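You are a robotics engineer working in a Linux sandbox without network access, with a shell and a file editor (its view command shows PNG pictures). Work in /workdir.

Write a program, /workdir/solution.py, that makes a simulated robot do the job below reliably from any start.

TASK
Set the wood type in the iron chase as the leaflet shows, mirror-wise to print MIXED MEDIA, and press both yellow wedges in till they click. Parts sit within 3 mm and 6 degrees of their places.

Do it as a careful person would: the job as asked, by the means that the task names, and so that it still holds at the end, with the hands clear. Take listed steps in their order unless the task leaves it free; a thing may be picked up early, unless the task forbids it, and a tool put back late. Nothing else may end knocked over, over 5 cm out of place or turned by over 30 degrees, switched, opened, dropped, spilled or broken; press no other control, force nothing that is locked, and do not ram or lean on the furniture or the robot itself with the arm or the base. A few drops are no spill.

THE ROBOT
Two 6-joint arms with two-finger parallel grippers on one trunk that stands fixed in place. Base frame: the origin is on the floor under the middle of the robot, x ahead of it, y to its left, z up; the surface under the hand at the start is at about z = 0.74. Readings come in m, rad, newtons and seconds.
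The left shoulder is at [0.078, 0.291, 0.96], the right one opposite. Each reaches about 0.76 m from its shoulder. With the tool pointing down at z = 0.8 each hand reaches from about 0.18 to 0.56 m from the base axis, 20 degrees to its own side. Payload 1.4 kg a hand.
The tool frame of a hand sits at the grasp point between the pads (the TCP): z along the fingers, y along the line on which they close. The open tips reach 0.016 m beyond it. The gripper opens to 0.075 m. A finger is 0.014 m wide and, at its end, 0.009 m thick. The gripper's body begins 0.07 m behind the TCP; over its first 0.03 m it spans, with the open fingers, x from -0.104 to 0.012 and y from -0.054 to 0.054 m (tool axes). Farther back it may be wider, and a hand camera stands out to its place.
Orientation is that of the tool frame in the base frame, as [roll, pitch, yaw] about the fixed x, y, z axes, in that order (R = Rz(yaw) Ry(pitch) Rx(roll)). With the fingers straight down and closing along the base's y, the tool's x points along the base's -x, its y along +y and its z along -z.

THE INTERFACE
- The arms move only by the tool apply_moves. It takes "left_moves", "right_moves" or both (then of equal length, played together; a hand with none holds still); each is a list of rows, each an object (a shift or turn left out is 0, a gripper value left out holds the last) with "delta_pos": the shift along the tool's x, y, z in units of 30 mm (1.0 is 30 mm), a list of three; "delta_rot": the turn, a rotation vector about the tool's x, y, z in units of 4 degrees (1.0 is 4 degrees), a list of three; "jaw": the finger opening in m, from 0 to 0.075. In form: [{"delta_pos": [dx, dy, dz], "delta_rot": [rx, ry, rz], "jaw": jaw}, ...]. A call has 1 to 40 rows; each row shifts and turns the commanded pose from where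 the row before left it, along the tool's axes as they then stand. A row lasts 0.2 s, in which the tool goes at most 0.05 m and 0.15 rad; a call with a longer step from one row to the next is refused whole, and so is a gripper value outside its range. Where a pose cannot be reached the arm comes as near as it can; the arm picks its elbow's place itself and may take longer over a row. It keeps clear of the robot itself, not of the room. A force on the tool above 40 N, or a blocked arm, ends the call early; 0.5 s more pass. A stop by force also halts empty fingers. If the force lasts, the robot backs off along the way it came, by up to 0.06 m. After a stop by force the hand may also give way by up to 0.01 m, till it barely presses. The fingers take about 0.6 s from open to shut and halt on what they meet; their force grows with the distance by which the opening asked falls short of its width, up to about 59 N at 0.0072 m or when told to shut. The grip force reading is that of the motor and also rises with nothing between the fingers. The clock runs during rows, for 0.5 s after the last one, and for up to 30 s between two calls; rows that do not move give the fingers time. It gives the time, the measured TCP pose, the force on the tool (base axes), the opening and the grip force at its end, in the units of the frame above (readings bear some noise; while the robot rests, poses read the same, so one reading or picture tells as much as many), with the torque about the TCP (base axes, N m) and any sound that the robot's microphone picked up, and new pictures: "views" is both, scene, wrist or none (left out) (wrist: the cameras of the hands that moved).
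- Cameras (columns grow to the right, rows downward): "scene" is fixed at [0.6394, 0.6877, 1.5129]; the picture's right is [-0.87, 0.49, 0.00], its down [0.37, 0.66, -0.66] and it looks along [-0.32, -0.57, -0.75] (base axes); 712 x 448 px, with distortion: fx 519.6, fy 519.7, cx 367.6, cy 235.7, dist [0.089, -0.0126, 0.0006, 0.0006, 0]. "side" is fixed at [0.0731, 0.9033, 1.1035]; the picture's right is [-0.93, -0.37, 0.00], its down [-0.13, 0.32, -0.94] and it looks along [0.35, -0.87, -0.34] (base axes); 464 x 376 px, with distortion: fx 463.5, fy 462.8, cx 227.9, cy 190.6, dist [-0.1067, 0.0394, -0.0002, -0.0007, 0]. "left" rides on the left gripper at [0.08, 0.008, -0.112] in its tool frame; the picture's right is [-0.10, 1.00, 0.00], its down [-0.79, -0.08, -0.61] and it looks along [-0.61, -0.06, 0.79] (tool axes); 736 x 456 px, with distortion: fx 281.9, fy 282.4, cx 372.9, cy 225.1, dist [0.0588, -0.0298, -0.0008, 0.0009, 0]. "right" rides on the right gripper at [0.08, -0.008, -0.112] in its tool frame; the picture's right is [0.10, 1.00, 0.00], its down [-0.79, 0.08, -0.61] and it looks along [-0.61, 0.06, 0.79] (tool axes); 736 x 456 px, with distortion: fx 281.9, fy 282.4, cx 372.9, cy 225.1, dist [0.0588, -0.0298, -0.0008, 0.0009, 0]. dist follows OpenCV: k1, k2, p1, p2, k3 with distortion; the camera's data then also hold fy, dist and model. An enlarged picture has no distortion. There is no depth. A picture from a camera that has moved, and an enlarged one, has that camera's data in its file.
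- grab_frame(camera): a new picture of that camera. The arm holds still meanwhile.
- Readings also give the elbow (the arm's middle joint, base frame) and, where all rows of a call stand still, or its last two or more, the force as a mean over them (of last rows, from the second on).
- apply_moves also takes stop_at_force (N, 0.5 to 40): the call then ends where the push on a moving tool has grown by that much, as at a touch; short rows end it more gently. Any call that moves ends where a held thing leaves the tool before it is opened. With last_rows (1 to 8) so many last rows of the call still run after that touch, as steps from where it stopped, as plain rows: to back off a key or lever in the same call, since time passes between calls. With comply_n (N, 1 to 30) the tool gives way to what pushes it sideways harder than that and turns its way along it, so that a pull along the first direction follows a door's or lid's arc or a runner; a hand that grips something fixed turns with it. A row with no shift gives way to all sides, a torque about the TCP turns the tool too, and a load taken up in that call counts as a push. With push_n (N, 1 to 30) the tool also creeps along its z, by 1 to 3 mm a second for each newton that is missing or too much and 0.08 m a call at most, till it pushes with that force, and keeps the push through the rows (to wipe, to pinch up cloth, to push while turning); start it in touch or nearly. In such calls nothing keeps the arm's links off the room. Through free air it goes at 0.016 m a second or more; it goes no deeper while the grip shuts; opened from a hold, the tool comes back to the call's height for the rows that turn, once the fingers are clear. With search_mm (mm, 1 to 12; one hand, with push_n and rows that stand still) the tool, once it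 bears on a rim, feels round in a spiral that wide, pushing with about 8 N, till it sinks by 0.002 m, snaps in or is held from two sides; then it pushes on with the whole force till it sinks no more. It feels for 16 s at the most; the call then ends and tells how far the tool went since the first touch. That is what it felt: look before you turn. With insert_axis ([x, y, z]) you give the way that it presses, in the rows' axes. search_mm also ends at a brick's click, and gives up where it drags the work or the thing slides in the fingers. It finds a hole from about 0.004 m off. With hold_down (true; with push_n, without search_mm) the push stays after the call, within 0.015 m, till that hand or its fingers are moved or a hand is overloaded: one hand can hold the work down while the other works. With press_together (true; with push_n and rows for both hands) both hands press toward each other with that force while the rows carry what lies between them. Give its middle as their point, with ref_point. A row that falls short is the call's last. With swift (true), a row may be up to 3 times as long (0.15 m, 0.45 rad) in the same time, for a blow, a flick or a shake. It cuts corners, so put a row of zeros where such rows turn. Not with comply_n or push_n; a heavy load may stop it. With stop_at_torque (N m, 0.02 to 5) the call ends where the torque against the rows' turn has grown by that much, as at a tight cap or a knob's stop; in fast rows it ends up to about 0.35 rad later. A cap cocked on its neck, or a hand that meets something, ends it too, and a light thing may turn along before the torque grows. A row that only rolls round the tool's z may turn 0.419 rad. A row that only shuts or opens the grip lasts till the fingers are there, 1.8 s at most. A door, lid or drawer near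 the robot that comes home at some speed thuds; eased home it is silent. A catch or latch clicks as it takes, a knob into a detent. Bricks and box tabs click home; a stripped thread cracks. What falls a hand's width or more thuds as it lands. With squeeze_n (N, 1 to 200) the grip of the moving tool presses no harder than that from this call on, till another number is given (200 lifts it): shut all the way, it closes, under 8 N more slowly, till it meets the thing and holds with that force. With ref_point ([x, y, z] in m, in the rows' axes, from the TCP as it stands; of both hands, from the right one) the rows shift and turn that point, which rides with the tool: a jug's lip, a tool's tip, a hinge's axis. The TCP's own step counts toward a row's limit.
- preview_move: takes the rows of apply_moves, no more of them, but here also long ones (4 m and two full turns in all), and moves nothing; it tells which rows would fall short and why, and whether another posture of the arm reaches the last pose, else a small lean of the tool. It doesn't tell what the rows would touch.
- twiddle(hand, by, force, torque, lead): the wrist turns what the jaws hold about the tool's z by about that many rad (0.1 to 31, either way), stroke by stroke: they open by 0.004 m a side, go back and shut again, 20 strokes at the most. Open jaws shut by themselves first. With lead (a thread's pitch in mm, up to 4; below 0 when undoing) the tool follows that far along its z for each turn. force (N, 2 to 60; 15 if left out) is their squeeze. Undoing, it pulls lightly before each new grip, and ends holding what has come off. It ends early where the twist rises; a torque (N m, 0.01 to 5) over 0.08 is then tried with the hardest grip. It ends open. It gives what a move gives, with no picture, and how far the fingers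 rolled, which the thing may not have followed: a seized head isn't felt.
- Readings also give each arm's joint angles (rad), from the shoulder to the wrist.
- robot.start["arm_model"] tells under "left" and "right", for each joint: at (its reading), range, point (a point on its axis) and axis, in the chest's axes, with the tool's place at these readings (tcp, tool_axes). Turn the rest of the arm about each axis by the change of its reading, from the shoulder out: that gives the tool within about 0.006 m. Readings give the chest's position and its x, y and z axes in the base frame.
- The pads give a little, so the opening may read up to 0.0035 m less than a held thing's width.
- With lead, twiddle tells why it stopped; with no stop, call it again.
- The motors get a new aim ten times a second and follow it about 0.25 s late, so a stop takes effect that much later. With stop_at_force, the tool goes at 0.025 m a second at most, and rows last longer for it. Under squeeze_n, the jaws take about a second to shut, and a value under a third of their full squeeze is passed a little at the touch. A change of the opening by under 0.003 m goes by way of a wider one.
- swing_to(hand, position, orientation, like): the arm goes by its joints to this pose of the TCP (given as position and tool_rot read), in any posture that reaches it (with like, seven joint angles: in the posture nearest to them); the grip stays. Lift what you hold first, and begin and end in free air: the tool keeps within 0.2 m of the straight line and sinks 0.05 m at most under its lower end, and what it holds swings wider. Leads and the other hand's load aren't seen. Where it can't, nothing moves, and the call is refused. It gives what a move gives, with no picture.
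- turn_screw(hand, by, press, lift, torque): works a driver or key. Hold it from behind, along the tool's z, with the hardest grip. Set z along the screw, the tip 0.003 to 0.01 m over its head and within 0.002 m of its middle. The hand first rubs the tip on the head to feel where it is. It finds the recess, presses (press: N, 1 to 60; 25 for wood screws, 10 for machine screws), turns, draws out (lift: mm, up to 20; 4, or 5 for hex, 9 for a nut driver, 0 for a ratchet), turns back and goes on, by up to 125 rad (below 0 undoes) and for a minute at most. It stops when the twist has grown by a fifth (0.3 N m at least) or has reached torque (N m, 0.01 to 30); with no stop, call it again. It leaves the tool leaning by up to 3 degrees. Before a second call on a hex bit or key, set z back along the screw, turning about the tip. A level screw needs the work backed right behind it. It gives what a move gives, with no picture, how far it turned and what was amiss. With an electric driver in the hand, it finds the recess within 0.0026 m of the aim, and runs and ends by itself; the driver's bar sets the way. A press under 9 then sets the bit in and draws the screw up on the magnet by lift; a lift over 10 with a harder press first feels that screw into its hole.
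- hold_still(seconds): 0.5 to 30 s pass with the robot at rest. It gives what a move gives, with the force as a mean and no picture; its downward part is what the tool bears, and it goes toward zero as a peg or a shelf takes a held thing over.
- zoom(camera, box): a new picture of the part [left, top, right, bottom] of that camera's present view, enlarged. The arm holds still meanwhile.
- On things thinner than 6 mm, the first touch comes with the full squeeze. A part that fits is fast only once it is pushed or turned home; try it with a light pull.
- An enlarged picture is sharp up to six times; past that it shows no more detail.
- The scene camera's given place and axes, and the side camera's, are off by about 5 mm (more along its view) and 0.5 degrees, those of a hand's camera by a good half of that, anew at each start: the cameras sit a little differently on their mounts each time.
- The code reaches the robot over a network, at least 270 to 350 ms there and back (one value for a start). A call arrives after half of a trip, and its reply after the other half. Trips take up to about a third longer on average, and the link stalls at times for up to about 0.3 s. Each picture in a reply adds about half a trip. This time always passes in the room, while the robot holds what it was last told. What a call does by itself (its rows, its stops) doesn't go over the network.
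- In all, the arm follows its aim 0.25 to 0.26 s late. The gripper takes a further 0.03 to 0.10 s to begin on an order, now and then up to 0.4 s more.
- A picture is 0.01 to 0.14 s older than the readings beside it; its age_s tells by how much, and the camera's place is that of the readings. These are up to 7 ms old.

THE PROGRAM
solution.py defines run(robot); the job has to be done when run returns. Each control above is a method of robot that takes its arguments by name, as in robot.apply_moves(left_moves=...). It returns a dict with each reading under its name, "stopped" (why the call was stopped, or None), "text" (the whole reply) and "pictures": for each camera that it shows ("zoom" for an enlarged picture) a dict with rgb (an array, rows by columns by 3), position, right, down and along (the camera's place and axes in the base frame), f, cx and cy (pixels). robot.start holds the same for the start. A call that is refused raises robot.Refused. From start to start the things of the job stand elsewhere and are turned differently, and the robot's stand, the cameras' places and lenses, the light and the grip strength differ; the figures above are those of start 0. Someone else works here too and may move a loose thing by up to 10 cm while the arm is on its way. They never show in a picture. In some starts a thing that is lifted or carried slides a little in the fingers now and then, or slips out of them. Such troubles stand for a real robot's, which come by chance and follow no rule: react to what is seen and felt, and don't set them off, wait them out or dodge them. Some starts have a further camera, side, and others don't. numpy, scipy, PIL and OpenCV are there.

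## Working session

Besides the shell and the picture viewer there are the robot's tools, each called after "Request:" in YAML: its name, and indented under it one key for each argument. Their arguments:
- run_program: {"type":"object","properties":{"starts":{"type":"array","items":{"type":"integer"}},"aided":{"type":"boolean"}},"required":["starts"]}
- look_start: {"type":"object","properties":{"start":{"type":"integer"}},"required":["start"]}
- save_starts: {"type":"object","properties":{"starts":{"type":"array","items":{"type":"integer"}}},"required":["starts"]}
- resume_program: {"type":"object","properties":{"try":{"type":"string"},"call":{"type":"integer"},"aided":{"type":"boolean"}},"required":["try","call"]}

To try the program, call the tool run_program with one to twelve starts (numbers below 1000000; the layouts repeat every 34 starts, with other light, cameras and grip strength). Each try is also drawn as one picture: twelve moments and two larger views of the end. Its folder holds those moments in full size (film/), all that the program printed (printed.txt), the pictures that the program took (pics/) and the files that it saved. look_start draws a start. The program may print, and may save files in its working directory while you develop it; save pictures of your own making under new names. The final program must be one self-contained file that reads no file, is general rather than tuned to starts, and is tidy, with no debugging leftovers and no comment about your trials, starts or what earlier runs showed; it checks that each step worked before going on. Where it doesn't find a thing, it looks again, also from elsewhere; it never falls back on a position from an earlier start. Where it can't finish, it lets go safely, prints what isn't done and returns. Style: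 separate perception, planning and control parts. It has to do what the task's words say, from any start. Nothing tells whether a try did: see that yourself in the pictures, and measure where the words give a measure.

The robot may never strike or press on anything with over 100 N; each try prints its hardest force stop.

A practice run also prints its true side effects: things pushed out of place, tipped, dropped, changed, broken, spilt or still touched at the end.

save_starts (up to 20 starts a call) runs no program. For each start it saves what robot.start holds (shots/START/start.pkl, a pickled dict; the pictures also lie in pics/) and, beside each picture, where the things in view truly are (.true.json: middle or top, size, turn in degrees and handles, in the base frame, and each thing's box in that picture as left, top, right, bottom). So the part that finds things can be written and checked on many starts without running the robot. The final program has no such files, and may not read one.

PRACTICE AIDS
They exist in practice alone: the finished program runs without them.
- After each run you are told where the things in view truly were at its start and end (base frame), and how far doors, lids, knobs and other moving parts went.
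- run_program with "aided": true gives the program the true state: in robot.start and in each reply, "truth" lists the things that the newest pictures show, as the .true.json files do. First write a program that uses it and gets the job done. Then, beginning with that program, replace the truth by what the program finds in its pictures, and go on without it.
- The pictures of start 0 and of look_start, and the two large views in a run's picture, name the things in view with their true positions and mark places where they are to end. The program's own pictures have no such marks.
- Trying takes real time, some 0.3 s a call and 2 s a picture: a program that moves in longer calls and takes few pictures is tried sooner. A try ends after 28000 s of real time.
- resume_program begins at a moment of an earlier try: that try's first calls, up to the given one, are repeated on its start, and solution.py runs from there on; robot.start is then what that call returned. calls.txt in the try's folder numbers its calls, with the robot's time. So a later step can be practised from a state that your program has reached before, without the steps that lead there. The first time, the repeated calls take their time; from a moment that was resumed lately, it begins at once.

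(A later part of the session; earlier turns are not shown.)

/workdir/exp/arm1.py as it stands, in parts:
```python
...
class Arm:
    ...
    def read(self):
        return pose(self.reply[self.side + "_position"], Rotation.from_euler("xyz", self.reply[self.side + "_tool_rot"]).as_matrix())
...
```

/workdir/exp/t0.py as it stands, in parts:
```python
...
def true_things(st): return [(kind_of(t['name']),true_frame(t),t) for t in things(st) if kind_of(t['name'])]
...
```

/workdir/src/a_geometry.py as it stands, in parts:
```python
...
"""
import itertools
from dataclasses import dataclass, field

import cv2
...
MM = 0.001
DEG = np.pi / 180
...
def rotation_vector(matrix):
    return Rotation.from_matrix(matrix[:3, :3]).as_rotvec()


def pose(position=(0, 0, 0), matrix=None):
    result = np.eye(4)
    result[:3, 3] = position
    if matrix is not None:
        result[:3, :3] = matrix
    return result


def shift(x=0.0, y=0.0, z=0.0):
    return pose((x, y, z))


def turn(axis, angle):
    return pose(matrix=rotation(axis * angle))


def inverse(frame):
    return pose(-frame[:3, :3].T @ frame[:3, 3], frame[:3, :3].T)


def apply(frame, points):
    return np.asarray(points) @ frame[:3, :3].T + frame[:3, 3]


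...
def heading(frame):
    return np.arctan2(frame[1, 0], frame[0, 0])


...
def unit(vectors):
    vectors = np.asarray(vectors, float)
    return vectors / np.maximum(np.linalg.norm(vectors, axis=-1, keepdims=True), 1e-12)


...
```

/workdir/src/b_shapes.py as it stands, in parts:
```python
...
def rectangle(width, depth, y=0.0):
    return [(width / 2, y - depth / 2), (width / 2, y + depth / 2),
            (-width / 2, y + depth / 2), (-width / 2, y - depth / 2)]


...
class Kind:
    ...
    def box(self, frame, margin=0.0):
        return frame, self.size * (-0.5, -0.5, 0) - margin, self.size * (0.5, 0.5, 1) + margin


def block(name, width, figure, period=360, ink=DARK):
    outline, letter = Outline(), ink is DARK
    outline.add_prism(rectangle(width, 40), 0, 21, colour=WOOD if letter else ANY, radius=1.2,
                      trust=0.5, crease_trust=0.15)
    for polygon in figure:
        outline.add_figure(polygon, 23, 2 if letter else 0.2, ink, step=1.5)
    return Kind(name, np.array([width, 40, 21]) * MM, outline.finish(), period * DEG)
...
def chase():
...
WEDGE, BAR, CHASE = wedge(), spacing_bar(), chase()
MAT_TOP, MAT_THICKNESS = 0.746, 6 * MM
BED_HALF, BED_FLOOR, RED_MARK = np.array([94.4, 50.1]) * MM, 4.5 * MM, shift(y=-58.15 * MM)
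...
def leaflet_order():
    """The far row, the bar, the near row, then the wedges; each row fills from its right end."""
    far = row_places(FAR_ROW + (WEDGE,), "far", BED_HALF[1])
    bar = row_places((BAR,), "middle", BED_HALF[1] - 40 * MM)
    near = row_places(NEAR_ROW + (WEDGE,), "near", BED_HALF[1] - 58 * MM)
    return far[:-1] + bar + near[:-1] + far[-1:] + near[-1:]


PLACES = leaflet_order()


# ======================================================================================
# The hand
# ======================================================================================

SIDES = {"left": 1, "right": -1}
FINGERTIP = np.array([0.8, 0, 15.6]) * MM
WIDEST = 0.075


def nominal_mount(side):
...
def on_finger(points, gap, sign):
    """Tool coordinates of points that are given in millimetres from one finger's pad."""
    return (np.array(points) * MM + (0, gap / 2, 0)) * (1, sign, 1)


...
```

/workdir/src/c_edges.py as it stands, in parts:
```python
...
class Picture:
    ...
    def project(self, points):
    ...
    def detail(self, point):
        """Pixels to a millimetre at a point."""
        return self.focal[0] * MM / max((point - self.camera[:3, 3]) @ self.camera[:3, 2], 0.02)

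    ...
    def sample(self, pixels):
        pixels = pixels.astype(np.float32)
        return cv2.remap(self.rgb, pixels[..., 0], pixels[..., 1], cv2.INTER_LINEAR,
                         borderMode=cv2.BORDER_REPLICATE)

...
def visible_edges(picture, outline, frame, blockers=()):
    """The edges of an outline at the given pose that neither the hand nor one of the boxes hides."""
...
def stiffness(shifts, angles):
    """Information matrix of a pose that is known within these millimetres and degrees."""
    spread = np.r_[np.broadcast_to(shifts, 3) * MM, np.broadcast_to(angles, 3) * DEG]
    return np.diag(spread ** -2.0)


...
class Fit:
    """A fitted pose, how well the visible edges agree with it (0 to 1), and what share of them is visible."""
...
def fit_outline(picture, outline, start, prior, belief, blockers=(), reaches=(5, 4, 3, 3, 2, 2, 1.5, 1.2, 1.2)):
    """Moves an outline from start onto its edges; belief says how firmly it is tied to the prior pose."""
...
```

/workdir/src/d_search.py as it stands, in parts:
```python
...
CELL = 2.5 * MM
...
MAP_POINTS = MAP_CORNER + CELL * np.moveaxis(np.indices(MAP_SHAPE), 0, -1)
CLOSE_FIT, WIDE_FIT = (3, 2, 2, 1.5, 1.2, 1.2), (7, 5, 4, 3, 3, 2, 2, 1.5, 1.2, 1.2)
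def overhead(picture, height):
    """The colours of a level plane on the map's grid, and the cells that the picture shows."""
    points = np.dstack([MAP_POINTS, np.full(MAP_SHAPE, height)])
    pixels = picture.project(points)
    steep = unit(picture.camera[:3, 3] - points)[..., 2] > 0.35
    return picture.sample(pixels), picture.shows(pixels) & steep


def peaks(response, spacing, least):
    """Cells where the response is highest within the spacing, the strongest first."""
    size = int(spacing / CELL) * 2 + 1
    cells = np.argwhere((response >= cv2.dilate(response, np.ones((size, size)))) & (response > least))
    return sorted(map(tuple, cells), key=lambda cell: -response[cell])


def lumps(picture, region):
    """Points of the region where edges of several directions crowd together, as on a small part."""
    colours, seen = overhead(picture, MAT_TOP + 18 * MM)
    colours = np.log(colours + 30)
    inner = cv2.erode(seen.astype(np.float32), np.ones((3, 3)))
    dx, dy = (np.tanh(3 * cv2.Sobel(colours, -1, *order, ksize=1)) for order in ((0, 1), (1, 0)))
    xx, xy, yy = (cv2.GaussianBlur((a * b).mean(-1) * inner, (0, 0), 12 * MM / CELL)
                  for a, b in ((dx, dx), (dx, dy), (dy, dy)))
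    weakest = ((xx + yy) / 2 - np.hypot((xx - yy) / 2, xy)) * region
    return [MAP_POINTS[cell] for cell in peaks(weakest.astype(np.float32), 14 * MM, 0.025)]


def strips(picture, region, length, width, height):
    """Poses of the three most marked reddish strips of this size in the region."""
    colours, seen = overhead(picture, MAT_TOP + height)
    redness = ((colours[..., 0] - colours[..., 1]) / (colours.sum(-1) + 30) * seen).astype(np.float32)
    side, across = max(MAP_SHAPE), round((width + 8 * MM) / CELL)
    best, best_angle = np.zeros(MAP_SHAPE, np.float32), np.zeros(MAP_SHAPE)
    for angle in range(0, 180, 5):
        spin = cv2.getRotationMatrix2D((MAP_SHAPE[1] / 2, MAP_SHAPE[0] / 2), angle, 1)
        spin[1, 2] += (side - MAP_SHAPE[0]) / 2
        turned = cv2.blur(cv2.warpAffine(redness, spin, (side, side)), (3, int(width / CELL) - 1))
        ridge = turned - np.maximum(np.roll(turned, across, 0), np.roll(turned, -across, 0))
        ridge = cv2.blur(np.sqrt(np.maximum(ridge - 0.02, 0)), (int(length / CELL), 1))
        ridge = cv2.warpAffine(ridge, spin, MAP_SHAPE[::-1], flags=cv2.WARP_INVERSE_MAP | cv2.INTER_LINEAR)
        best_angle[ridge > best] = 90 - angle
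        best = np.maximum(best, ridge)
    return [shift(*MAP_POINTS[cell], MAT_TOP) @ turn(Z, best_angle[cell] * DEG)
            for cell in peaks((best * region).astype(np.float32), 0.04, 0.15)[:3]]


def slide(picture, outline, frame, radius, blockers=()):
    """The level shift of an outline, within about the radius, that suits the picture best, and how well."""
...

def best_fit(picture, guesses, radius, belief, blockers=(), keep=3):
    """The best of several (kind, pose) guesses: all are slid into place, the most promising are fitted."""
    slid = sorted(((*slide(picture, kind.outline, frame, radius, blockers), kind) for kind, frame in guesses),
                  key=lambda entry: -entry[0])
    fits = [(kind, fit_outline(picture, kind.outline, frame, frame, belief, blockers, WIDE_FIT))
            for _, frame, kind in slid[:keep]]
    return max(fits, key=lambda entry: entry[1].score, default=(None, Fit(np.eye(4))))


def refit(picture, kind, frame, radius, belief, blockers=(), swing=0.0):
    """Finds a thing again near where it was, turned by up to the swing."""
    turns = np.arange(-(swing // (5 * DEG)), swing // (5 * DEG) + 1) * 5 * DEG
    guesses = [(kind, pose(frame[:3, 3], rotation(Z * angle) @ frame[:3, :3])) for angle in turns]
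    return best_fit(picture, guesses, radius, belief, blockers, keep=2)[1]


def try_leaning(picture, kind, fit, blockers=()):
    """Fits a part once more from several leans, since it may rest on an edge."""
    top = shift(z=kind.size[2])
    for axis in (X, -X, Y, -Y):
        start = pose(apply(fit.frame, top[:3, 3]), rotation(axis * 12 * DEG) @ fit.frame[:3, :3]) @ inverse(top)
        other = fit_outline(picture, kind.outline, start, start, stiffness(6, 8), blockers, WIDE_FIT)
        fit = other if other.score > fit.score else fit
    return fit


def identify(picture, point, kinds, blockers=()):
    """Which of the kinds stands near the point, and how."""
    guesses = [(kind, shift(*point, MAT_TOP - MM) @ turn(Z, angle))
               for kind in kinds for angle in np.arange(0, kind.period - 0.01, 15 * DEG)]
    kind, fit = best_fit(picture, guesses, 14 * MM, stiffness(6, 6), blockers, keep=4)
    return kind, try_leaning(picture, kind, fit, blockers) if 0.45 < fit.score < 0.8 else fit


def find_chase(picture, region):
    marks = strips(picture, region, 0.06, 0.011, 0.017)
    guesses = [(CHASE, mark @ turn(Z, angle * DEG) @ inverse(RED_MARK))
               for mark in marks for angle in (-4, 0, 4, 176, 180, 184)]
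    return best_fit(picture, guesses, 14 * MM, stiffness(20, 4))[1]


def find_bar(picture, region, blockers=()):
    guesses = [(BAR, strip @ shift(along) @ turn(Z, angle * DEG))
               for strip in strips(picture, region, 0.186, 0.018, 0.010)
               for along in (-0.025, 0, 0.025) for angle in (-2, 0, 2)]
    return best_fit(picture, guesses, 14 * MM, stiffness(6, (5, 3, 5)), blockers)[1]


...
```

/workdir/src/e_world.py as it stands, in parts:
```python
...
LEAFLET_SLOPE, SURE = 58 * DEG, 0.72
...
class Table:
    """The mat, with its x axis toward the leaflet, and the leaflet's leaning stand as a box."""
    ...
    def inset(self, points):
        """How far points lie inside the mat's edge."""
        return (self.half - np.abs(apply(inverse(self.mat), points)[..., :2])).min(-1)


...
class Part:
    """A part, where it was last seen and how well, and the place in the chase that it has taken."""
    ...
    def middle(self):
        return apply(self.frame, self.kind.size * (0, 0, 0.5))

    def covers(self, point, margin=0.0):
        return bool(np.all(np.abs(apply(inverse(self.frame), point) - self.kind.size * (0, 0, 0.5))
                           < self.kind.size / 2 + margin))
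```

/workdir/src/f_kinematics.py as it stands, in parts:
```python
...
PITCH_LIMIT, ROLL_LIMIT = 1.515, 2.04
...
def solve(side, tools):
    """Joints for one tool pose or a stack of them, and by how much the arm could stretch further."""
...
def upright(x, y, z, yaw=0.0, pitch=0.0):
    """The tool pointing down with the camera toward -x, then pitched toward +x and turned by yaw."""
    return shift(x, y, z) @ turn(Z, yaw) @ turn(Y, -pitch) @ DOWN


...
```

```bash
cd /workdir; python3 - <<'E'
s=open('src/d_search.py').read()
a=s.index('def lumps');b=s.index('def strips')
s=s[:a]+'''def lumps(picture, region):
    """Points of the region where the colours are as busy as on a small part, the busiest first."""
    colours, seen = overhead(picture, MAT_TOP + 20 * MM)
    if not (seen & region).any():
        return []
    red, green, blue = np.moveaxis(colours, -1, 0)
    busy = np.max([np.abs(channel - cv2.GaussianBlur(channel, (0, 0), 4 * MM / CELL))
                   for channel in (red, 1.5 * blue - 0.75 * red, 1.5 * (green - blue))], 0)
    total, weight = (cv2.GaussianBlur((image * seen).astype(np.float32), (0, 0), 12 * MM / CELL) for image in (busy, 1))
    response = total / (weight + 0.05) / (np.median(colours[seen]) + 20) * (seen & region)
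    return [MAP_POINTS[cell] for cell in peaks(response.astype(np.float32), 16 * MM, 0.11)]


'''+s[b:]
a=s.index('def best_fit');b=s.index('def refit')
s=s[:a]+'''def fit_kind(picture, kind, frame, belief, blockers=(), reaches=WIDE_FIT):
    """Fits a kind's outline; a wedge, whose edges any block could lend, must also be yellow."""
    fit = fit_outline(picture, kind.outline, frame, frame, belief, blockers, reaches)
    if kind is WEDGE:
        inside = apply(fit.frame, [(0, y * MM, 12 * MM) for y in (-10, -5, 0, 5, 10)]) + 7 * MM * Z
        _, green, blue = picture.sample(picture.project(inside)[None])[0].T
        fit.score *= np.sum(green - blue > np.maximum(0.34 * (green + blue), 70)) >= 2
    return fit


def best_fit(picture, guesses, radius, belief, blockers=(), keep=3):
    """The best of several (kind, pose) guesses: all are slid into place, the most promising are fitted."""
    slid = sorted(((*slide(picture, kind.outline, frame, radius, blockers), kind) for kind, frame in guesses),
                  key=lambda entry: -entry[0])
    fits = [(kind, fit_kind(picture, kind, frame, belief, blockers)) for _, frame, kind in slid[:keep]]
    return max(fits, key=lambda entry: entry[1].score, default=(None, Fit(np.eye(4))))


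'''+s[b:]
s=s.replace("other = fit_outline(picture, kind.outline, start, start, stiffness(6, 8), blockers, WIDE_FIT)","other = fit_kind(picture, kind, start, stiffness(6, 8), blockers)")
a=s.index('def identify');b=s.index('def find_chase')
s=s[:a]+'''def is_yellow(picture, point):
    around = np.c_[point + np.reshape(np.indices((7, 7)).T - 3, (-1, 2)) * 3 * MM, np.full(49, MAT_TOP + 15 * MM)]
    _, green, blue = picture.sample(picture.project(around)[None])[0].T
    return np.mean(green - blue > np.maximum(0.34 * (green + blue), 70)) > 0.15


def identify(picture, point, kinds, blockers=()):
    """Which of the kinds lies near the point, and how."""
    yellow = is_yellow(picture, point)
    guesses = [(kind, shift(*point, MAT_TOP - MM) @ turn(Z, angle) @ rest)
               for kind in kinds if (kind is WEDGE) == yellow
               for rest in (kind.rests() if kind is WEDGE else [np.eye(4)])
               for angle in np.arange(0, (kind.period if rest[2, 2] > 0.9 else 2 * np.pi) - 0.01, 15 * DEG)]
    kind, fit = best_fit(picture, guesses, 14 * MM, stiffness(6, 6), blockers, keep=4)
    return kind, try_leaning(picture, kind, fit, blockers) if 0.45 < fit.score < 0.8 else fit


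'''+s[b:]
open('src/d_search.py','w').write(s)

s=open('src/b_shapes.py').read()
s=s.replace('''        return frame, self.size * (-0.5, -0.5, 0) - margin, self.size * (0.5, 0.5, 1) + margin
''','''        return frame, self.size * (-0.5, -0.5, 0) - margin, self.size * (0.5, 0.5, 1) + margin

    def rests(self):
        """Its poses over the origin when it stands upright, lies on a side or an end, or on its head."""
        turns = [np.eye(4), turn(Y, np.pi / 2), turn(X, np.pi / 2), turn(Y, np.pi)]
        if self.period > 4:
            turns += [turn(Y, -np.pi / 2), turn(X, -np.pi / 2)]
        return [shift(z=np.abs(way[2, :3]) @ self.size / 2) @ way @ shift(z=-self.size[2] / 2) for way in turns]
''')
s=s.replace('''PLACES = leaflet_order()
''','''PLACES = leaflet_order()
NEEDED = Counter(place.kind for place in PLACES)


def chase_boxes(frame):
    """The chase's floor and its four walls."""
    (x, y), (outer_x, outer_y, top) = BED_HALF, CHASE.size * (0.5, 0.5, 1)
    corners = [((-x, -y, 0), (x, y, BED_FLOOR)),
               ((x, -outer_y, 0), (outer_x, outer_y, top)), ((-outer_x, -outer_y, 0), (-x, outer_y, top)),
               ((-x, y, 0), (x, outer_y, top)), ((-x, -outer_y, 0), (x, -y, top))]
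    return [(frame, np.array(low), np.array(high)) for low, high in corners]
''')
s+='''

def hand_points(gap):
    """Points spread over the outside of the fingers, the gripper's body and the camera."""
    finger = []
    for z in (15.6, 12.5, 9.5, 6.5, 3, -3, -12, -25, -40, -55):
        back, thickness = -4.4 - 0.88 * (15.6 - z), np.interp(-z, (-15.6, 12.2, 40, 70), (2.1, 6.9, 18.1, 27))
        finger += [(6.7, 0, z), (6.7, thickness, z), (back, 0, z), (back, thickness / 2, z)]
    body = list(itertools.product((12, -27, -65, -104), (-54, -18, 18, 54), (-70,)))
    body += list(itertools.product((12, -104), (-54, 54), (-100,))) + [(-75, 0, -190), (-75, 0, -140)]
    camera = list(itertools.product((60, 85, 110), (-30, 0, 30), (-95,))) + [(39, -20, -85), (39, 20, -85)]
    return np.vstack([on_finger(finger, gap, 1), on_finger(finger, gap, -1), np.array(body + camera) * MM])
'''
open('src/b_shapes.py','w').write(s)
s=open('src/a_geometry.py').read().replace("import itertools\n","import itertools\nfrom collections import Counter\n")
s+='''

def raised(frame, height):
    return shift(z=height) @ frame


def about(point, motion):
    """The motion carried out around a point instead of the origin."""
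    return pose(point) @ motion @ pose(-np.asarray(point))


def box_distance(box, points):
    """Distance of points from a (pose, low corner, high corner) box; negative inside."""
    frame, low, high = box
    beyond = np.abs((points - frame[:3, 3]) @ frame[:3, :3] - (low + high) / 2) - (high - low) / 2
    return np.linalg.norm(np.maximum(beyond, 0), axis=-1) + np.minimum(beyond.max(-1), 0)
'''
open('src/a_geometry.py','w').write(s)

s=open('src/e_world.py').read()
a=s.index('    def covers(')
s=s[:a]+'''    def box(self, margin=0.0):
        return self.kind.box(self.frame, margin)

    def stance(self):
        """The frame under the part that is turned as the part is, but for quarter turns that bring z up."""
        up = np.abs(self.frame[2, :3]).argmax()
        z_axis = np.eye(3)[up] * np.sign(self.frame[2, up])
        y_axis = X if up == 1 else Y
        way = pose(matrix=np.c_[np.cross(y_axis, z_axis), y_axis, z_axis])
        size = np.abs(way[:3, :3]).T @ self.kind.size
        return shift(z=self.kind.size[2] / 2) @ way @ shift(z=-size[2] / 2), size


def view_quality(picture, point):
    """Pixels to a millimetre on a level face at the point, in the direction where they are fewest."""
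    return picture.detail(point) * max(unit(picture.camera[:3, 3] - point)[2], 0)


class World:
    """All that is known about the things on the table."""

    def __init__(self, table, chase):
        self.table, self.chase, self.parts = table, chase, []

    def missing(self):
        return NEEDED - Counter(part.kind for part in self.parts)

    def holder(self, place):
        return next((part for part in self.parts if part.place is place), None)

    def blockers(self, but=None):
        """Boxes that may hide edges from a camera."""
        walls = [(frame, low + 0.7 * MM, high - 0.7 * MM) for frame, low, high in chase_boxes(self.chase)[1:]]
        return walls + [part.box(-0.7 * MM) for part in self.parts if part is not but]

    def obstacles(self, but=None):
        """Boxes that the hand has to keep clear of; set type counts as deeper, so that no finger rubs along it."""
        return chase_boxes(self.chase) + [
            part.box(np.array([0, 3 * MM, 0]) if part.place and part.kind is not BAR else 0.0)
            for part in self.parts if part is not but]

    def track_chase(self, picture, held=None):
        """Corrects the chase's pose, and with it that of the parts inside; False if it is not there."""
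        blockers = [part.box(-0.7 * MM) for part in self.parts if part is held or part.place]
        fit = refit(picture, CHASE, self.chase, 12 * MM, stiffness(5, 1.2), blockers)
        if fit.score < SURE:
            fit = find_chase(picture, self.table.region)
        if fit.score < SURE or fit.share < 0.15:
            return False
        for part in self.parts:
            if part is not held and (part.place or box_distance(CHASE.box(self.chase), part.middle()) < 0):
                part.frame = fit.frame @ inverse(self.chase) @ part.frame
        self.chase = fit.frame
        return True

    def measure(self, picture, part):
        """Fits a part afresh near its known pose."""
        blockers = self.blockers(part)
        if part.place:
            return refit(picture, part.kind, part.frame, 4 * MM, stiffness(3, 3), blockers)
        fit = refit(picture, part.kind, part.frame, 16 * MM, stiffness(6, 4), blockers, swing=6 * DEG)
        return try_leaning(picture, part.kind, fit, blockers) if 0.4 < fit.score < 0.8 else fit

    def review(self, picture, parts):
        """Measures those of the parts that are in view, forgets any that has gone, and lists the ones seen."""
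        seen = []
        for part in list(parts):
            quality = view_quality(picture, part.middle())
            share = visible_edges(picture, part.kind.outline, part.frame, self.blockers(part)).share
            if quality < min(0.8 * part.quality, 0.7) or share < 0.35:
                continue
            fit = self.measure(picture, part)
            if fit.score > 0.65 and fit.share > 0.3:
                part.frame, part.quality = fit.frame, quality
                seen.append(part)
            elif quality > 0.7 and share > 0.6:
                self.parts.remove(part)
        return seen

    def scan(self, picture):
        """Looks for the missing parts wherever the picture shows something that is not yet known."""
        if BAR in self.missing():
            self.admit(picture, BAR, find_bar(picture, self.table.region, self.blockers()))
        for point in lumps(picture, self.table.region):
            spot, wanted = np.r_[point, MAT_TOP + 10 * MM], [kind for kind in self.missing() if kind is not BAR]
            known = any(box_distance(part.box(), spot) < 8 * MM for part in self.parts)
            if wanted and not known and view_quality(picture, spot) > 0.45:
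                self.admit(picture, *identify(picture, point, wanted, self.blockers()))

    def admit(self, picture, kind, fit):
        if fit.score > SURE and fit.share > 0.55:
            part = Part(kind, fit.frame, view_quality(picture, fit.frame[:3, 3]))
            if all(box_distance(other.box(), part.middle()) > 0 for other in self.parts):
                self.parts.append(part)
'''
open('src/e_world.py','w').write(s)
E
cat > src/g_planning.py <<'E'


# ======================================================================================
# Planning: grips, ways into the chase, and routes
# ======================================================================================

PLATFORM = (np.eye(4), np.array([-0.3, -0.45, 0.5]), np.array([0.166, 0.45, 0.862]))
HOVER, CARRY = 42 * MM, 46 * MM
PITCHES = np.arange(-30, 41, 5) * DEG


def clearance(tools, points, boxes):
    """For each tool pose, the least distance between points that ride on the tool and the boxes."""
    least = np.full(len(tools), 0.05)
    placed = points @ tools[:, :3, :3].transpose(0, 2, 1) + tools[:, None, :3, 3]
    extent = np.linalg.norm(points, axis=1).max()
    for box in boxes:
        near = box_distance(box, tools[:, :3, 3]) < extent + 0.02
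        if near.any():
            least[near] = np.minimum(least[near], box_distance(box, placed[near]).min(1))
    return least


def shortfall(margin, ample):
    """A cost that is nil with an ample margin, one with none left, and endless below that."""
    return np.where(margin < 0, np.inf, np.maximum(1 - margin / ample, 0) ** 2)


def reach_strain(side, tools, slack=0.0):
    """What it costs to come this near to the limits of the joints; slack (0 to 1) uses up the reserves."""
    joints, stretch = solve(side, tools)
    reserve = 1 - slack
    return (shortfall(stretch - 4 * MM - reserve * 6 * MM, 25 * MM)
            + shortfall(PITCH_LIMIT - np.abs(joints[:, 3]) - (1 + 2 * reserve) * DEG, 6 * DEG)
            + shortfall(ROLL_LIMIT - np.abs(joints[:, 5]) - (1.5 + 3 * reserve) * DEG, 8 * DEG))


def strain(side, tools, gap, world, boxes, slack=0.0):
    """The cost of each tool pose, for its reach and for the room around the hand."""
    cost = reach_strain(side, tools, slack)
    within, points = np.isfinite(cost), hand_points(gap)
    lowest = (tools[within, 2, :3] @ points[-FAR_POINTS:].T).min(1) + tools[within, 2, 3] - MAT_TOP
    cost[within] += (shortfall(clearance(tools[within], points, [PLATFORM]) - (1 - 2 * slack) * 4 * MM, 15 * MM)
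                     + shortfall(clearance(tools[within], points, [world.table.stand]) - (1 - slack) * 5 * MM, 25 * MM)
                     + shortfall(lowest - 10 * MM, 15 * MM)
                     + shortfall(clearance(tools[within], points[-FAR_POINTS:], boxes) - (1 - slack) * 3 * MM, 15 * MM)
                     + shortfall(clearance(tools[within], points[:-FAR_POINTS], boxes) + slack * 2 * MM, 5 * MM))
    return cost


@dataclass
class Grip:
    """A tool pose in a part's frame, the width it grips, the opening it comes with, and its drawback."""
    tool: np.ndarray
    width: float
    opening: float
    cost: float

    def crosswise(self):
        """Whether the fingers lie on the part's front and back, as they must in the chase."""
        return abs(self.tool[1, 1]) > 0.9


def grips_on(part):
    """Fingertip grips from above on a part as it lies."""
    stance, size = part.stance()
    grips = []
    for quarter in range(4):
        length, width = size[:2] if quarter % 2 == 0 else size[1::-1]
        offsets = (0, 25, -25, 50, -50) if length > 0.1 else (0, 4, -4)
        for pitch, offset, (depth, room) in itertools.product(PITCHES, offsets, ((9.5, 8), (9.5, 4.5), (6.5, 4.5))):
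            if width + 2 * room * MM < WIDEST:
                tips = shift(offset * MM, 0, size[2] - (depth - 3 * abs(np.sin(pitch))) * MM)
                tool = stance @ turn(Z, quarter * np.pi / 2) @ tips @ upright(0, 0, 0, 0, pitch) @ pose(-FINGERTIP)
                drawback = (pitch / (32 * DEG)) ** 2 + abs(offset) / max(offsets) * 0.25 + (8 - room + 9.5 - depth) / 9
                grips.append(Grip(tool, width, width + 2 * room * MM, drawback))
    return grips


def grip_costs(side, frames, grips, world, boxes, slack=0.0):
    """The cost of taking (or leaving) a part with each grip (rows) at each of the poses (columns)."""
    costs = np.zeros((len(grips), len(frames)))
    for opening in {grip.opening for grip in grips}:
        rows = [number for number, grip in enumerate(grips) if grip.opening == opening]
        tools = (frames[None] @ np.array([grips[row].tool for row in rows])[:, None]).reshape(-1, 4, 4)
        cost = strain(side, tools, opening, world, boxes, slack) + reach_strain(side, raised(tools, CARRY), slack) / 2
        costs[rows] = cost.reshape(len(rows), -1)
    return costs


def way_in(place):
    """Poses of a part in the chase's frame: above its place, entered, and then feeling its way home.

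    The part goes in a little off the corner, with the edge that leads held low where its lane is
    tight, slides up against wall and neighbour, levels out and settles on the floor.
    """
    width, depth, _ = place.kind.size
    level = place.frame
    if place.kind is BAR:
        level = shift(y=-17 * MM) @ level
        tilted = level @ about((width / 2, 0, 0), turn(Y, 4 * DEG))
        steps = [(-7, 0, 28, tilted), (-7, 0, 3, tilted), (4, 0, 3, tilted), (4, 0, 2, level), (1, 0, -2, level)]
    elif place.kind is WEDGE:
        level = shift(-1.4 * MM) @ level
        tilted = level @ about((0, depth / 2, 0), turn(X, -10 * DEG))
        steps = [(0, -6, 29, tilted), (0, -6, 5, tilted), (0, 4, 4, tilted), (0, 3, 3, level), (0, -1, -2, level)]
    elif place.row == "near":
        tilted = level @ about((0, depth / 2, 0), turn(X, -10 * DEG))
        steps = [(-7, -6, 29, tilted), (-7, -6, 5, tilted), (-5, 4, 4, tilted), (-3, 3, 3, level),
                 (6, -2, 3, level), (3, -4, -2, level)]
    else:
        steps = [(-7, -7, 29, level), (-7, -7, 5, level), (-5, 4, 4, level), (6, 4, 3, level), (3, 2, -2, level)]
    return [shift(x * MM, y * MM, z * MM) @ frame for x, y, z, frame in steps]


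def setting_costs(side, place, flip, grips, world, but, slack=0.0):
    """The cost of setting a part in its place with each grip; flip turns it, if it looks the same so."""
    way = world.chase @ np.array(way_in(place)) @ flip
    home = raised(way[-1] if place.kind is BAR else world.chase @ place.frame @ flip, 4 * MM)
    costs = np.full(len(grips), np.inf)
    rows = [number for number, grip in enumerate(grips) if grip.crosswise() and grip.tool[2, 2] < -0.6]
    if rows:
        tools = np.array([grips[row].tool for row in rows])
        costs[rows] = strain(side, home @ tools, grips[rows[0]].width + 2 * MM, world, world.obstacles(but), slack)
        for frame in (way[0], way[1], raised(way[0], 10 * MM)):
            costs[rows] += reach_strain(side, frame @ tools, slack) / 3
    return costs


def flips_of(kind):
    return [turn(Z, angle) for angle in np.arange(0, 6, kind.period)]


@dataclass
class Plan:
    """How one arm moves a part: into its place (with a flip), or else to a spot on the mat."""
    cost: float
    part: Part
    side: str
    grip: Grip
    flip: np.ndarray = None
    spot: np.ndarray = None


def free_spots(world, part, clear):
    """Upright poses on the mat at which a part would have this much room around it."""
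    xs, ys = (np.arange(-half + 0.04, half - 0.035, 0.035) for half in world.table.half)
    frames = np.array([world.table.mat @ shift(x, y) @ turn(Z, angle * DEG)
                       for x in xs for y in ys for angle in range(0, 360, 20)])
    edge = np.c_[rectangle(*part.kind.size[:2]), np.full(4, 10 * MM)]
    edge = np.vstack([edge + share * (np.roll(edge, 1, 0) - edge) for share in np.arange(0, 1, 0.25)])
    corners = edge @ frames[:, :3, :3].transpose(0, 2, 1) + frames[:, None, :3, 3]
    frames = frames[world.table.inset(corners).min(1) > 15 * MM]
    return frames[clearance(frames, edge, world.obstacles(part)) > clear]


def cheapest(grips, costs, count):
    """A few cheap grips that differ from each other in their direction, with their costs."""
    chosen = []
    for number in np.argsort(costs):
        if np.isfinite(costs[number]) and len(chosen) < count and all(
                np.linalg.norm(rotation_vector(inverse(grip.tool) @ grips[number].tool)) > 12 * DEG for grip, _ in chosen):
            chosen.append((grips[number], costs[number]))
    return chosen


def plan_direct(world, part, place, slack):
    grips, plans = grips_on(part), []
    for side in SIDES:
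        taking = grip_costs(side, part.frame[None], grips, world, world.obstacles(part), slack)[:, 0]
        for flip in flips_of(part.kind):
            costs = taking + setting_costs(side, place, flip, grips, world, part, slack) + [grip.cost for grip in grips]
            plans.append(Plan(costs.min(), part, side, grips[costs.argmin()], flip=flip))
    return min(plans, key=lambda plan: plan.cost)


def plan_staging(world, part, place, slack):
    """The best way to move a part to a free spot from which one of the arms can set it."""
    boxes, best = world.obstacles(part), Plan(np.inf, part, None, None)
    spots = free_spots(world, part, (26 - 12 * slack) * MM)
    spots = spots[::1 + len(spots) // 700]
    onward, later = np.full(len(spots), np.inf), grips_on(Part(part.kind, np.eye(4)))
    for side, flip in itertools.product(SIDES, flips_of(part.kind)):
        costs = setting_costs(side, place, flip, later, world, part, slack) + [grip.cost for grip in later]
        for grip, cost in cheapest(later, costs, 2):
            onward = np.minimum(onward, cost + grip_costs(side, spots, [grip], world, boxes)[0])
    spots, onward, grips = spots[np.isfinite(onward)], onward[np.isfinite(onward)], grips_on(part)
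    if not len(spots):
        return best
    onward += 0.7 * (np.linalg.norm(spots[:, :2, 3] - part.frame[:2, 3], axis=1)
                     + np.linalg.norm(spots[:, :2, 3] - world.chase[:2, 3], axis=1))
    for side in SIDES:
        taking = grip_costs(side, part.frame[None], grips, world, boxes, slack)[:, 0] + [grip.cost for grip in grips]
        for grip, cost in cheapest(grips, taking, 4):
            costs = cost + onward + grip_costs(side, spots, [grip], world, boxes)[0]
            if costs.min() < best.cost:
                best = Plan(costs.min(), part, side, grip, spot=spots[costs.argmin()])
    return best


def plan_move(world, place):
    """The next move that brings one of the loose parts of the right kind into the place, or nearer to it."""
    parts = [part for part in world.parts if part.kind is place.kind and part.place is None]
    for slack in (0.0, 0.5, 1.0):
        plans = [plan_direct(world, part, place, slack) for part in parts]
        if min(plan.cost for plan in plans) > 1.5:
            plans += [plan_staging(world, part, place, slack) for part in parts]
        best = min(plans, key=lambda plan: plan.cost + 1.2 * (plan.spot is not None))
        if np.isfinite(best.cost):
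            return best
    return None
E
python3 - <<'E'
s=open('/workdir/src/b_shapes.py').read()
s=s.replace("WIDEST = 0.075\n","WIDEST = 0.075\nFAR_POINTS = 33\n");open('/workdir/src/b_shapes.py','w').write(s)
E
cat > exp/t_plan.py <<'E'
exec(open('/workdir/exp/t0.py').read())
assert len(hand_points(0))==80+FAR_POINTS
def true_world(st):
    TH=true_things(st);C=[f for k,f,_ in TH if k is CHASE][0];pts=np.array([f[:2,3] for k,f,_ in TH])
    T=Table.__new__(Table);T.half=np.array([.158,.39])
    known={0:(.44,.05),3:(.382,0),7:(.49,.10),8:(.39,.10),9:(.39,-.05),14:(.44,0),16:(.49,0)}
    on=[f[:2,3] for k,f,t in TH if t['centre'][2]>.7575]
    c=known.get(st,(max(max(p[0] for p in on)-.14,min(p[0] for p in on)+.14) if st else 0,(pts[:,1].max()+pts[:,1].min())/2))
    T.mat=shift(*c,MAT_TOP);T.stand=(T.mat@shift(.158+.008)@turn(Y,-LEAFLET_SLOPE),np.array([-.02,-.24,-.3]),np.array([.34,.24,0]))
    W=World(T,C);W.parts=[Part(k,f,1) for k,f,_ in TH if k is not CHASE];return W
def gdesc(g):
    z=g.tool[:3,2];x=g.tool[:3,0];return '%+d'%round(np.degrees(np.arcsin(x[2])*-1))+('' if g.crosswise() else 'w')+('' if g.opening-g.width>.012 else 'n')
if __name__=='__main__':
  for st in map(int,sys.argv[1:]):
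    W=true_world(st);out=[];t=time.time();n=0
    for place in PLACES:
        for k in range(4):
            p=plan_move(W,place)
            if p is None:
                part=[q for q in W.parts if q.kind is place.kind and not q.place][0];out.append(f'NONE({place.kind.name} {part.frame[:2,3]*1e3} {heading(part.frame)/DEG:.0f})');part.place=place;part.frame=W.chase@place.frame;break
            n+=1;out.append(('~' if p.spot is not None else '')+place.kind.name.split()[1][0]+p.side[0]+gdesc(p.grip)+(f'[{p.cost:.1f}]' if p.cost>2.5 else ''))
            if p.spot is None: p.part.place=place;p.part.frame=W.chase@place.frame@p.flip;break
            p.part.frame=p.spot
    print(st,n,'%.0fs'%(time.time()-t),' '.join(out),flush=True)
E
export OMP_NUM_THREADS=1 OPENBLAS_NUM_THREADS=1; python3 exp/t_plan.py 0 1 2 3 4 5 6 7 8 9 > /tmp/o1 2>&1 & python3 exp/t_plan.py 10 11 12 13 14 15 16 17 18 19 > /tmp/o2 2>&1; wait; cat /tmp/o1 /tmp/o2
```

```text
0 16 6s Ml+5 Ir+5 Xl+0 Er+15 Dl+5 dr+25 bl+15 sr+0 Ml-5 ~Er+15w Er+10 Dl+10 Ir+20 Al+0 wl+15 wr+25
1 19 9s Ml+5 Ir+0 Xl-10 ~Er+0w Er+10 Dl+5 dr+25 bl-10 sr+5 ~Ml+0w Ml+0 ~Er+20 Er+5 Dl+5 Il-5 ~Al+15 Al+0 wl-10 wr+25
2 19 9s Mr-15 Ir+0 Xl+25 Er+5 Dl+10 dr+15 bl+20 sr+0 ~Ml+0 Ml+20 ~Er+20w Er+0 ~Dl+0 Dl+10 Ir+5 Al+0 wl+20 ~wr+20w wl+5
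3 17 8s Ml+0 Il+0 Xl+0 Er+0 Dl+10 dr+10 bl+15 sr+0 Ml-20 ~Er+0 Er+5 ~Dl+0w Dl+0 Ir+5 Al+0 wr+0 wl+0
4 20 18s Ml+0 Ir+10 Xl+0 ~El+10 El+0 ~Dl+0w Dl+0 dr+0 NONE(spacing bar [589. 131.] -91) sl+0 Ml+0 ~Er+20w Er+10 ~Dl-10w Dl+5 Ir+30 ~Al+20w Al+15 wr+5 ~wl+40w[3.7] wr+5
5 17 10s ~Ml+0w Ml+5 Ir+0 Xl+0 El+10 Dl+5 dr+25 bl+15 sl+0 ~Ml+0 Ml+0 Er+5 Dl-10 Ir+15 Al+5 wl-10 wr+25
6 18 13s ~Ml+0w Ml+25 Ir+0 Xr+5 Er+10 Dl+5 dr+25 bl+40[2.7] sr+20 ~Ml+0w Ml+15 Er+10 Dl+10 ~Ir+40wn[4.9] Il+5 Al+25 wl+30 wr+25
7 18 11s Ml+25 Il+20 Xl+20 El+5 Dl+5 dr+40 bl+15 sl+25 ~Ml+0 Ml+20 ~Er+0 El+15 ~Dl+25w Dl+10 Il+30 Al+5 wl+5 wl+30
8 16 10s Ml+0 Ir+0 Xl+15 Er+10 Dl+5 dl-15 br+5 sr+0 Ml+0 ~Er-10w El+5 Dl-20 Il+15 Al-10 wl+10 wr+25
9 19 14s Mr-10 Ir+0 Xl+5 ~Er-10w Er+0 Dl+5 dr+0 br+10 sr+0 ~Ml-10w Mr+0 ~Er-10 Er+0 Dl+0 ~Ir-15w Ir+0 Al+0 wr+5 wl+10
10 18 13s ~Ml+30 Mr+20 ~Ir+30w Il+25 Xl+40 Er+35 Dl+10 dr+40[3.3] bl+15 sr+40[2.7] NONE(letter M [649.  -7.] 12) Er+35 Dl-20 ~Il+35w[3.2] Il+5 Al+0 wl-10 ~wr+0w wl-15
11 18 9s Ml+0 Ir+10 Xl-5 El-10 Dl-10 dr+35 bl-5 sr+15 Ml+0 ~Er+25w El+5 Dl-5 Il-10 ~Al+20w Al+0 wl+0 ~wr+0w wl+0
12 18 10s Ml+15 Ir+0 Xl+0 Er+10 Dl+5 ~dl+15w dl+0 bl+5 sr+0 ~Ml+0 Ml+0 ~Er+0 Er+5 Dl+5 Il+15 Al+20 wl+10 wr+25
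13 18 10s Ml+15 Ir+15 Xl+5 Er+20 Dl+5 dr+35 br+10 sr+5 ~Ml+35w Ml+5 Er+15 Dl+0 Ir+25 Al+0 ~wr+0 wl-10 ~wr+30w wl-10
14 16 7s Ml-5 Ir+0 Xl+0 Er+0 Dl+0 dr+0 bl+25 sr-5 Ml+0 Er+25 ~Dr+25 Dr+0 Ir+0 Al+5 wr+0 wl+10
15 18 10s ~Ml+0 Ml+35 Ir+0 Xl+25 Er+0 Dl+15 ~dr+25w dr+0 bl+20 sr+0 ~Ml+15 Ml+25 Er+5 Dl+10 Ir+0 Al+5 wl+10 wr+0
16 19 11s ~Mr+5w Mr+0 Ir+0 Xl+15 Er+25 Dl+5 dl+10 bl+35 sr+15 ~Ml+15w Ml+15 ~El+35[2.8] Er+5 ~Dl+15 Dl+5 Ir+20 Al+0 wl+10 wl+20
17 17 17s Ml+30 Ir+30 Xl+35 ~Er+0w Er+35 Dl+10 dl+5 NONE(spacing bar [633.  90.] 85) sr+15 ~Ml-5 Ml+20 ~Er+30[3.0] El+25 Dl+10 NONE(letter I [688. -91.] -162) Al-10 wl-5 ~wl+25w wl-5
18 18 17s Ml-5 Il-10 Xl+0 ~Er+10w El-5 Dl+5 dl+15 NONE(spacing bar [638. 373.] 93) sl+25 Ml-20 ~Er+40w El+0 ~Dl+30 Dl+0 Il+40[4.2] Al+0 wl+0 ~wr-5w wl+0
19 20 13s Ml+25 Il+30 Xl+10 El+40 Dl+0 ~dr+0 dl-10 bl+30 sr+35 ~Ml+0 Ml+10 ~Er+10w[2.6] Er+35 Dl+0 ~Ir+25 Il-10 Al+35 wl-5 ~wr+0w wl+10
```

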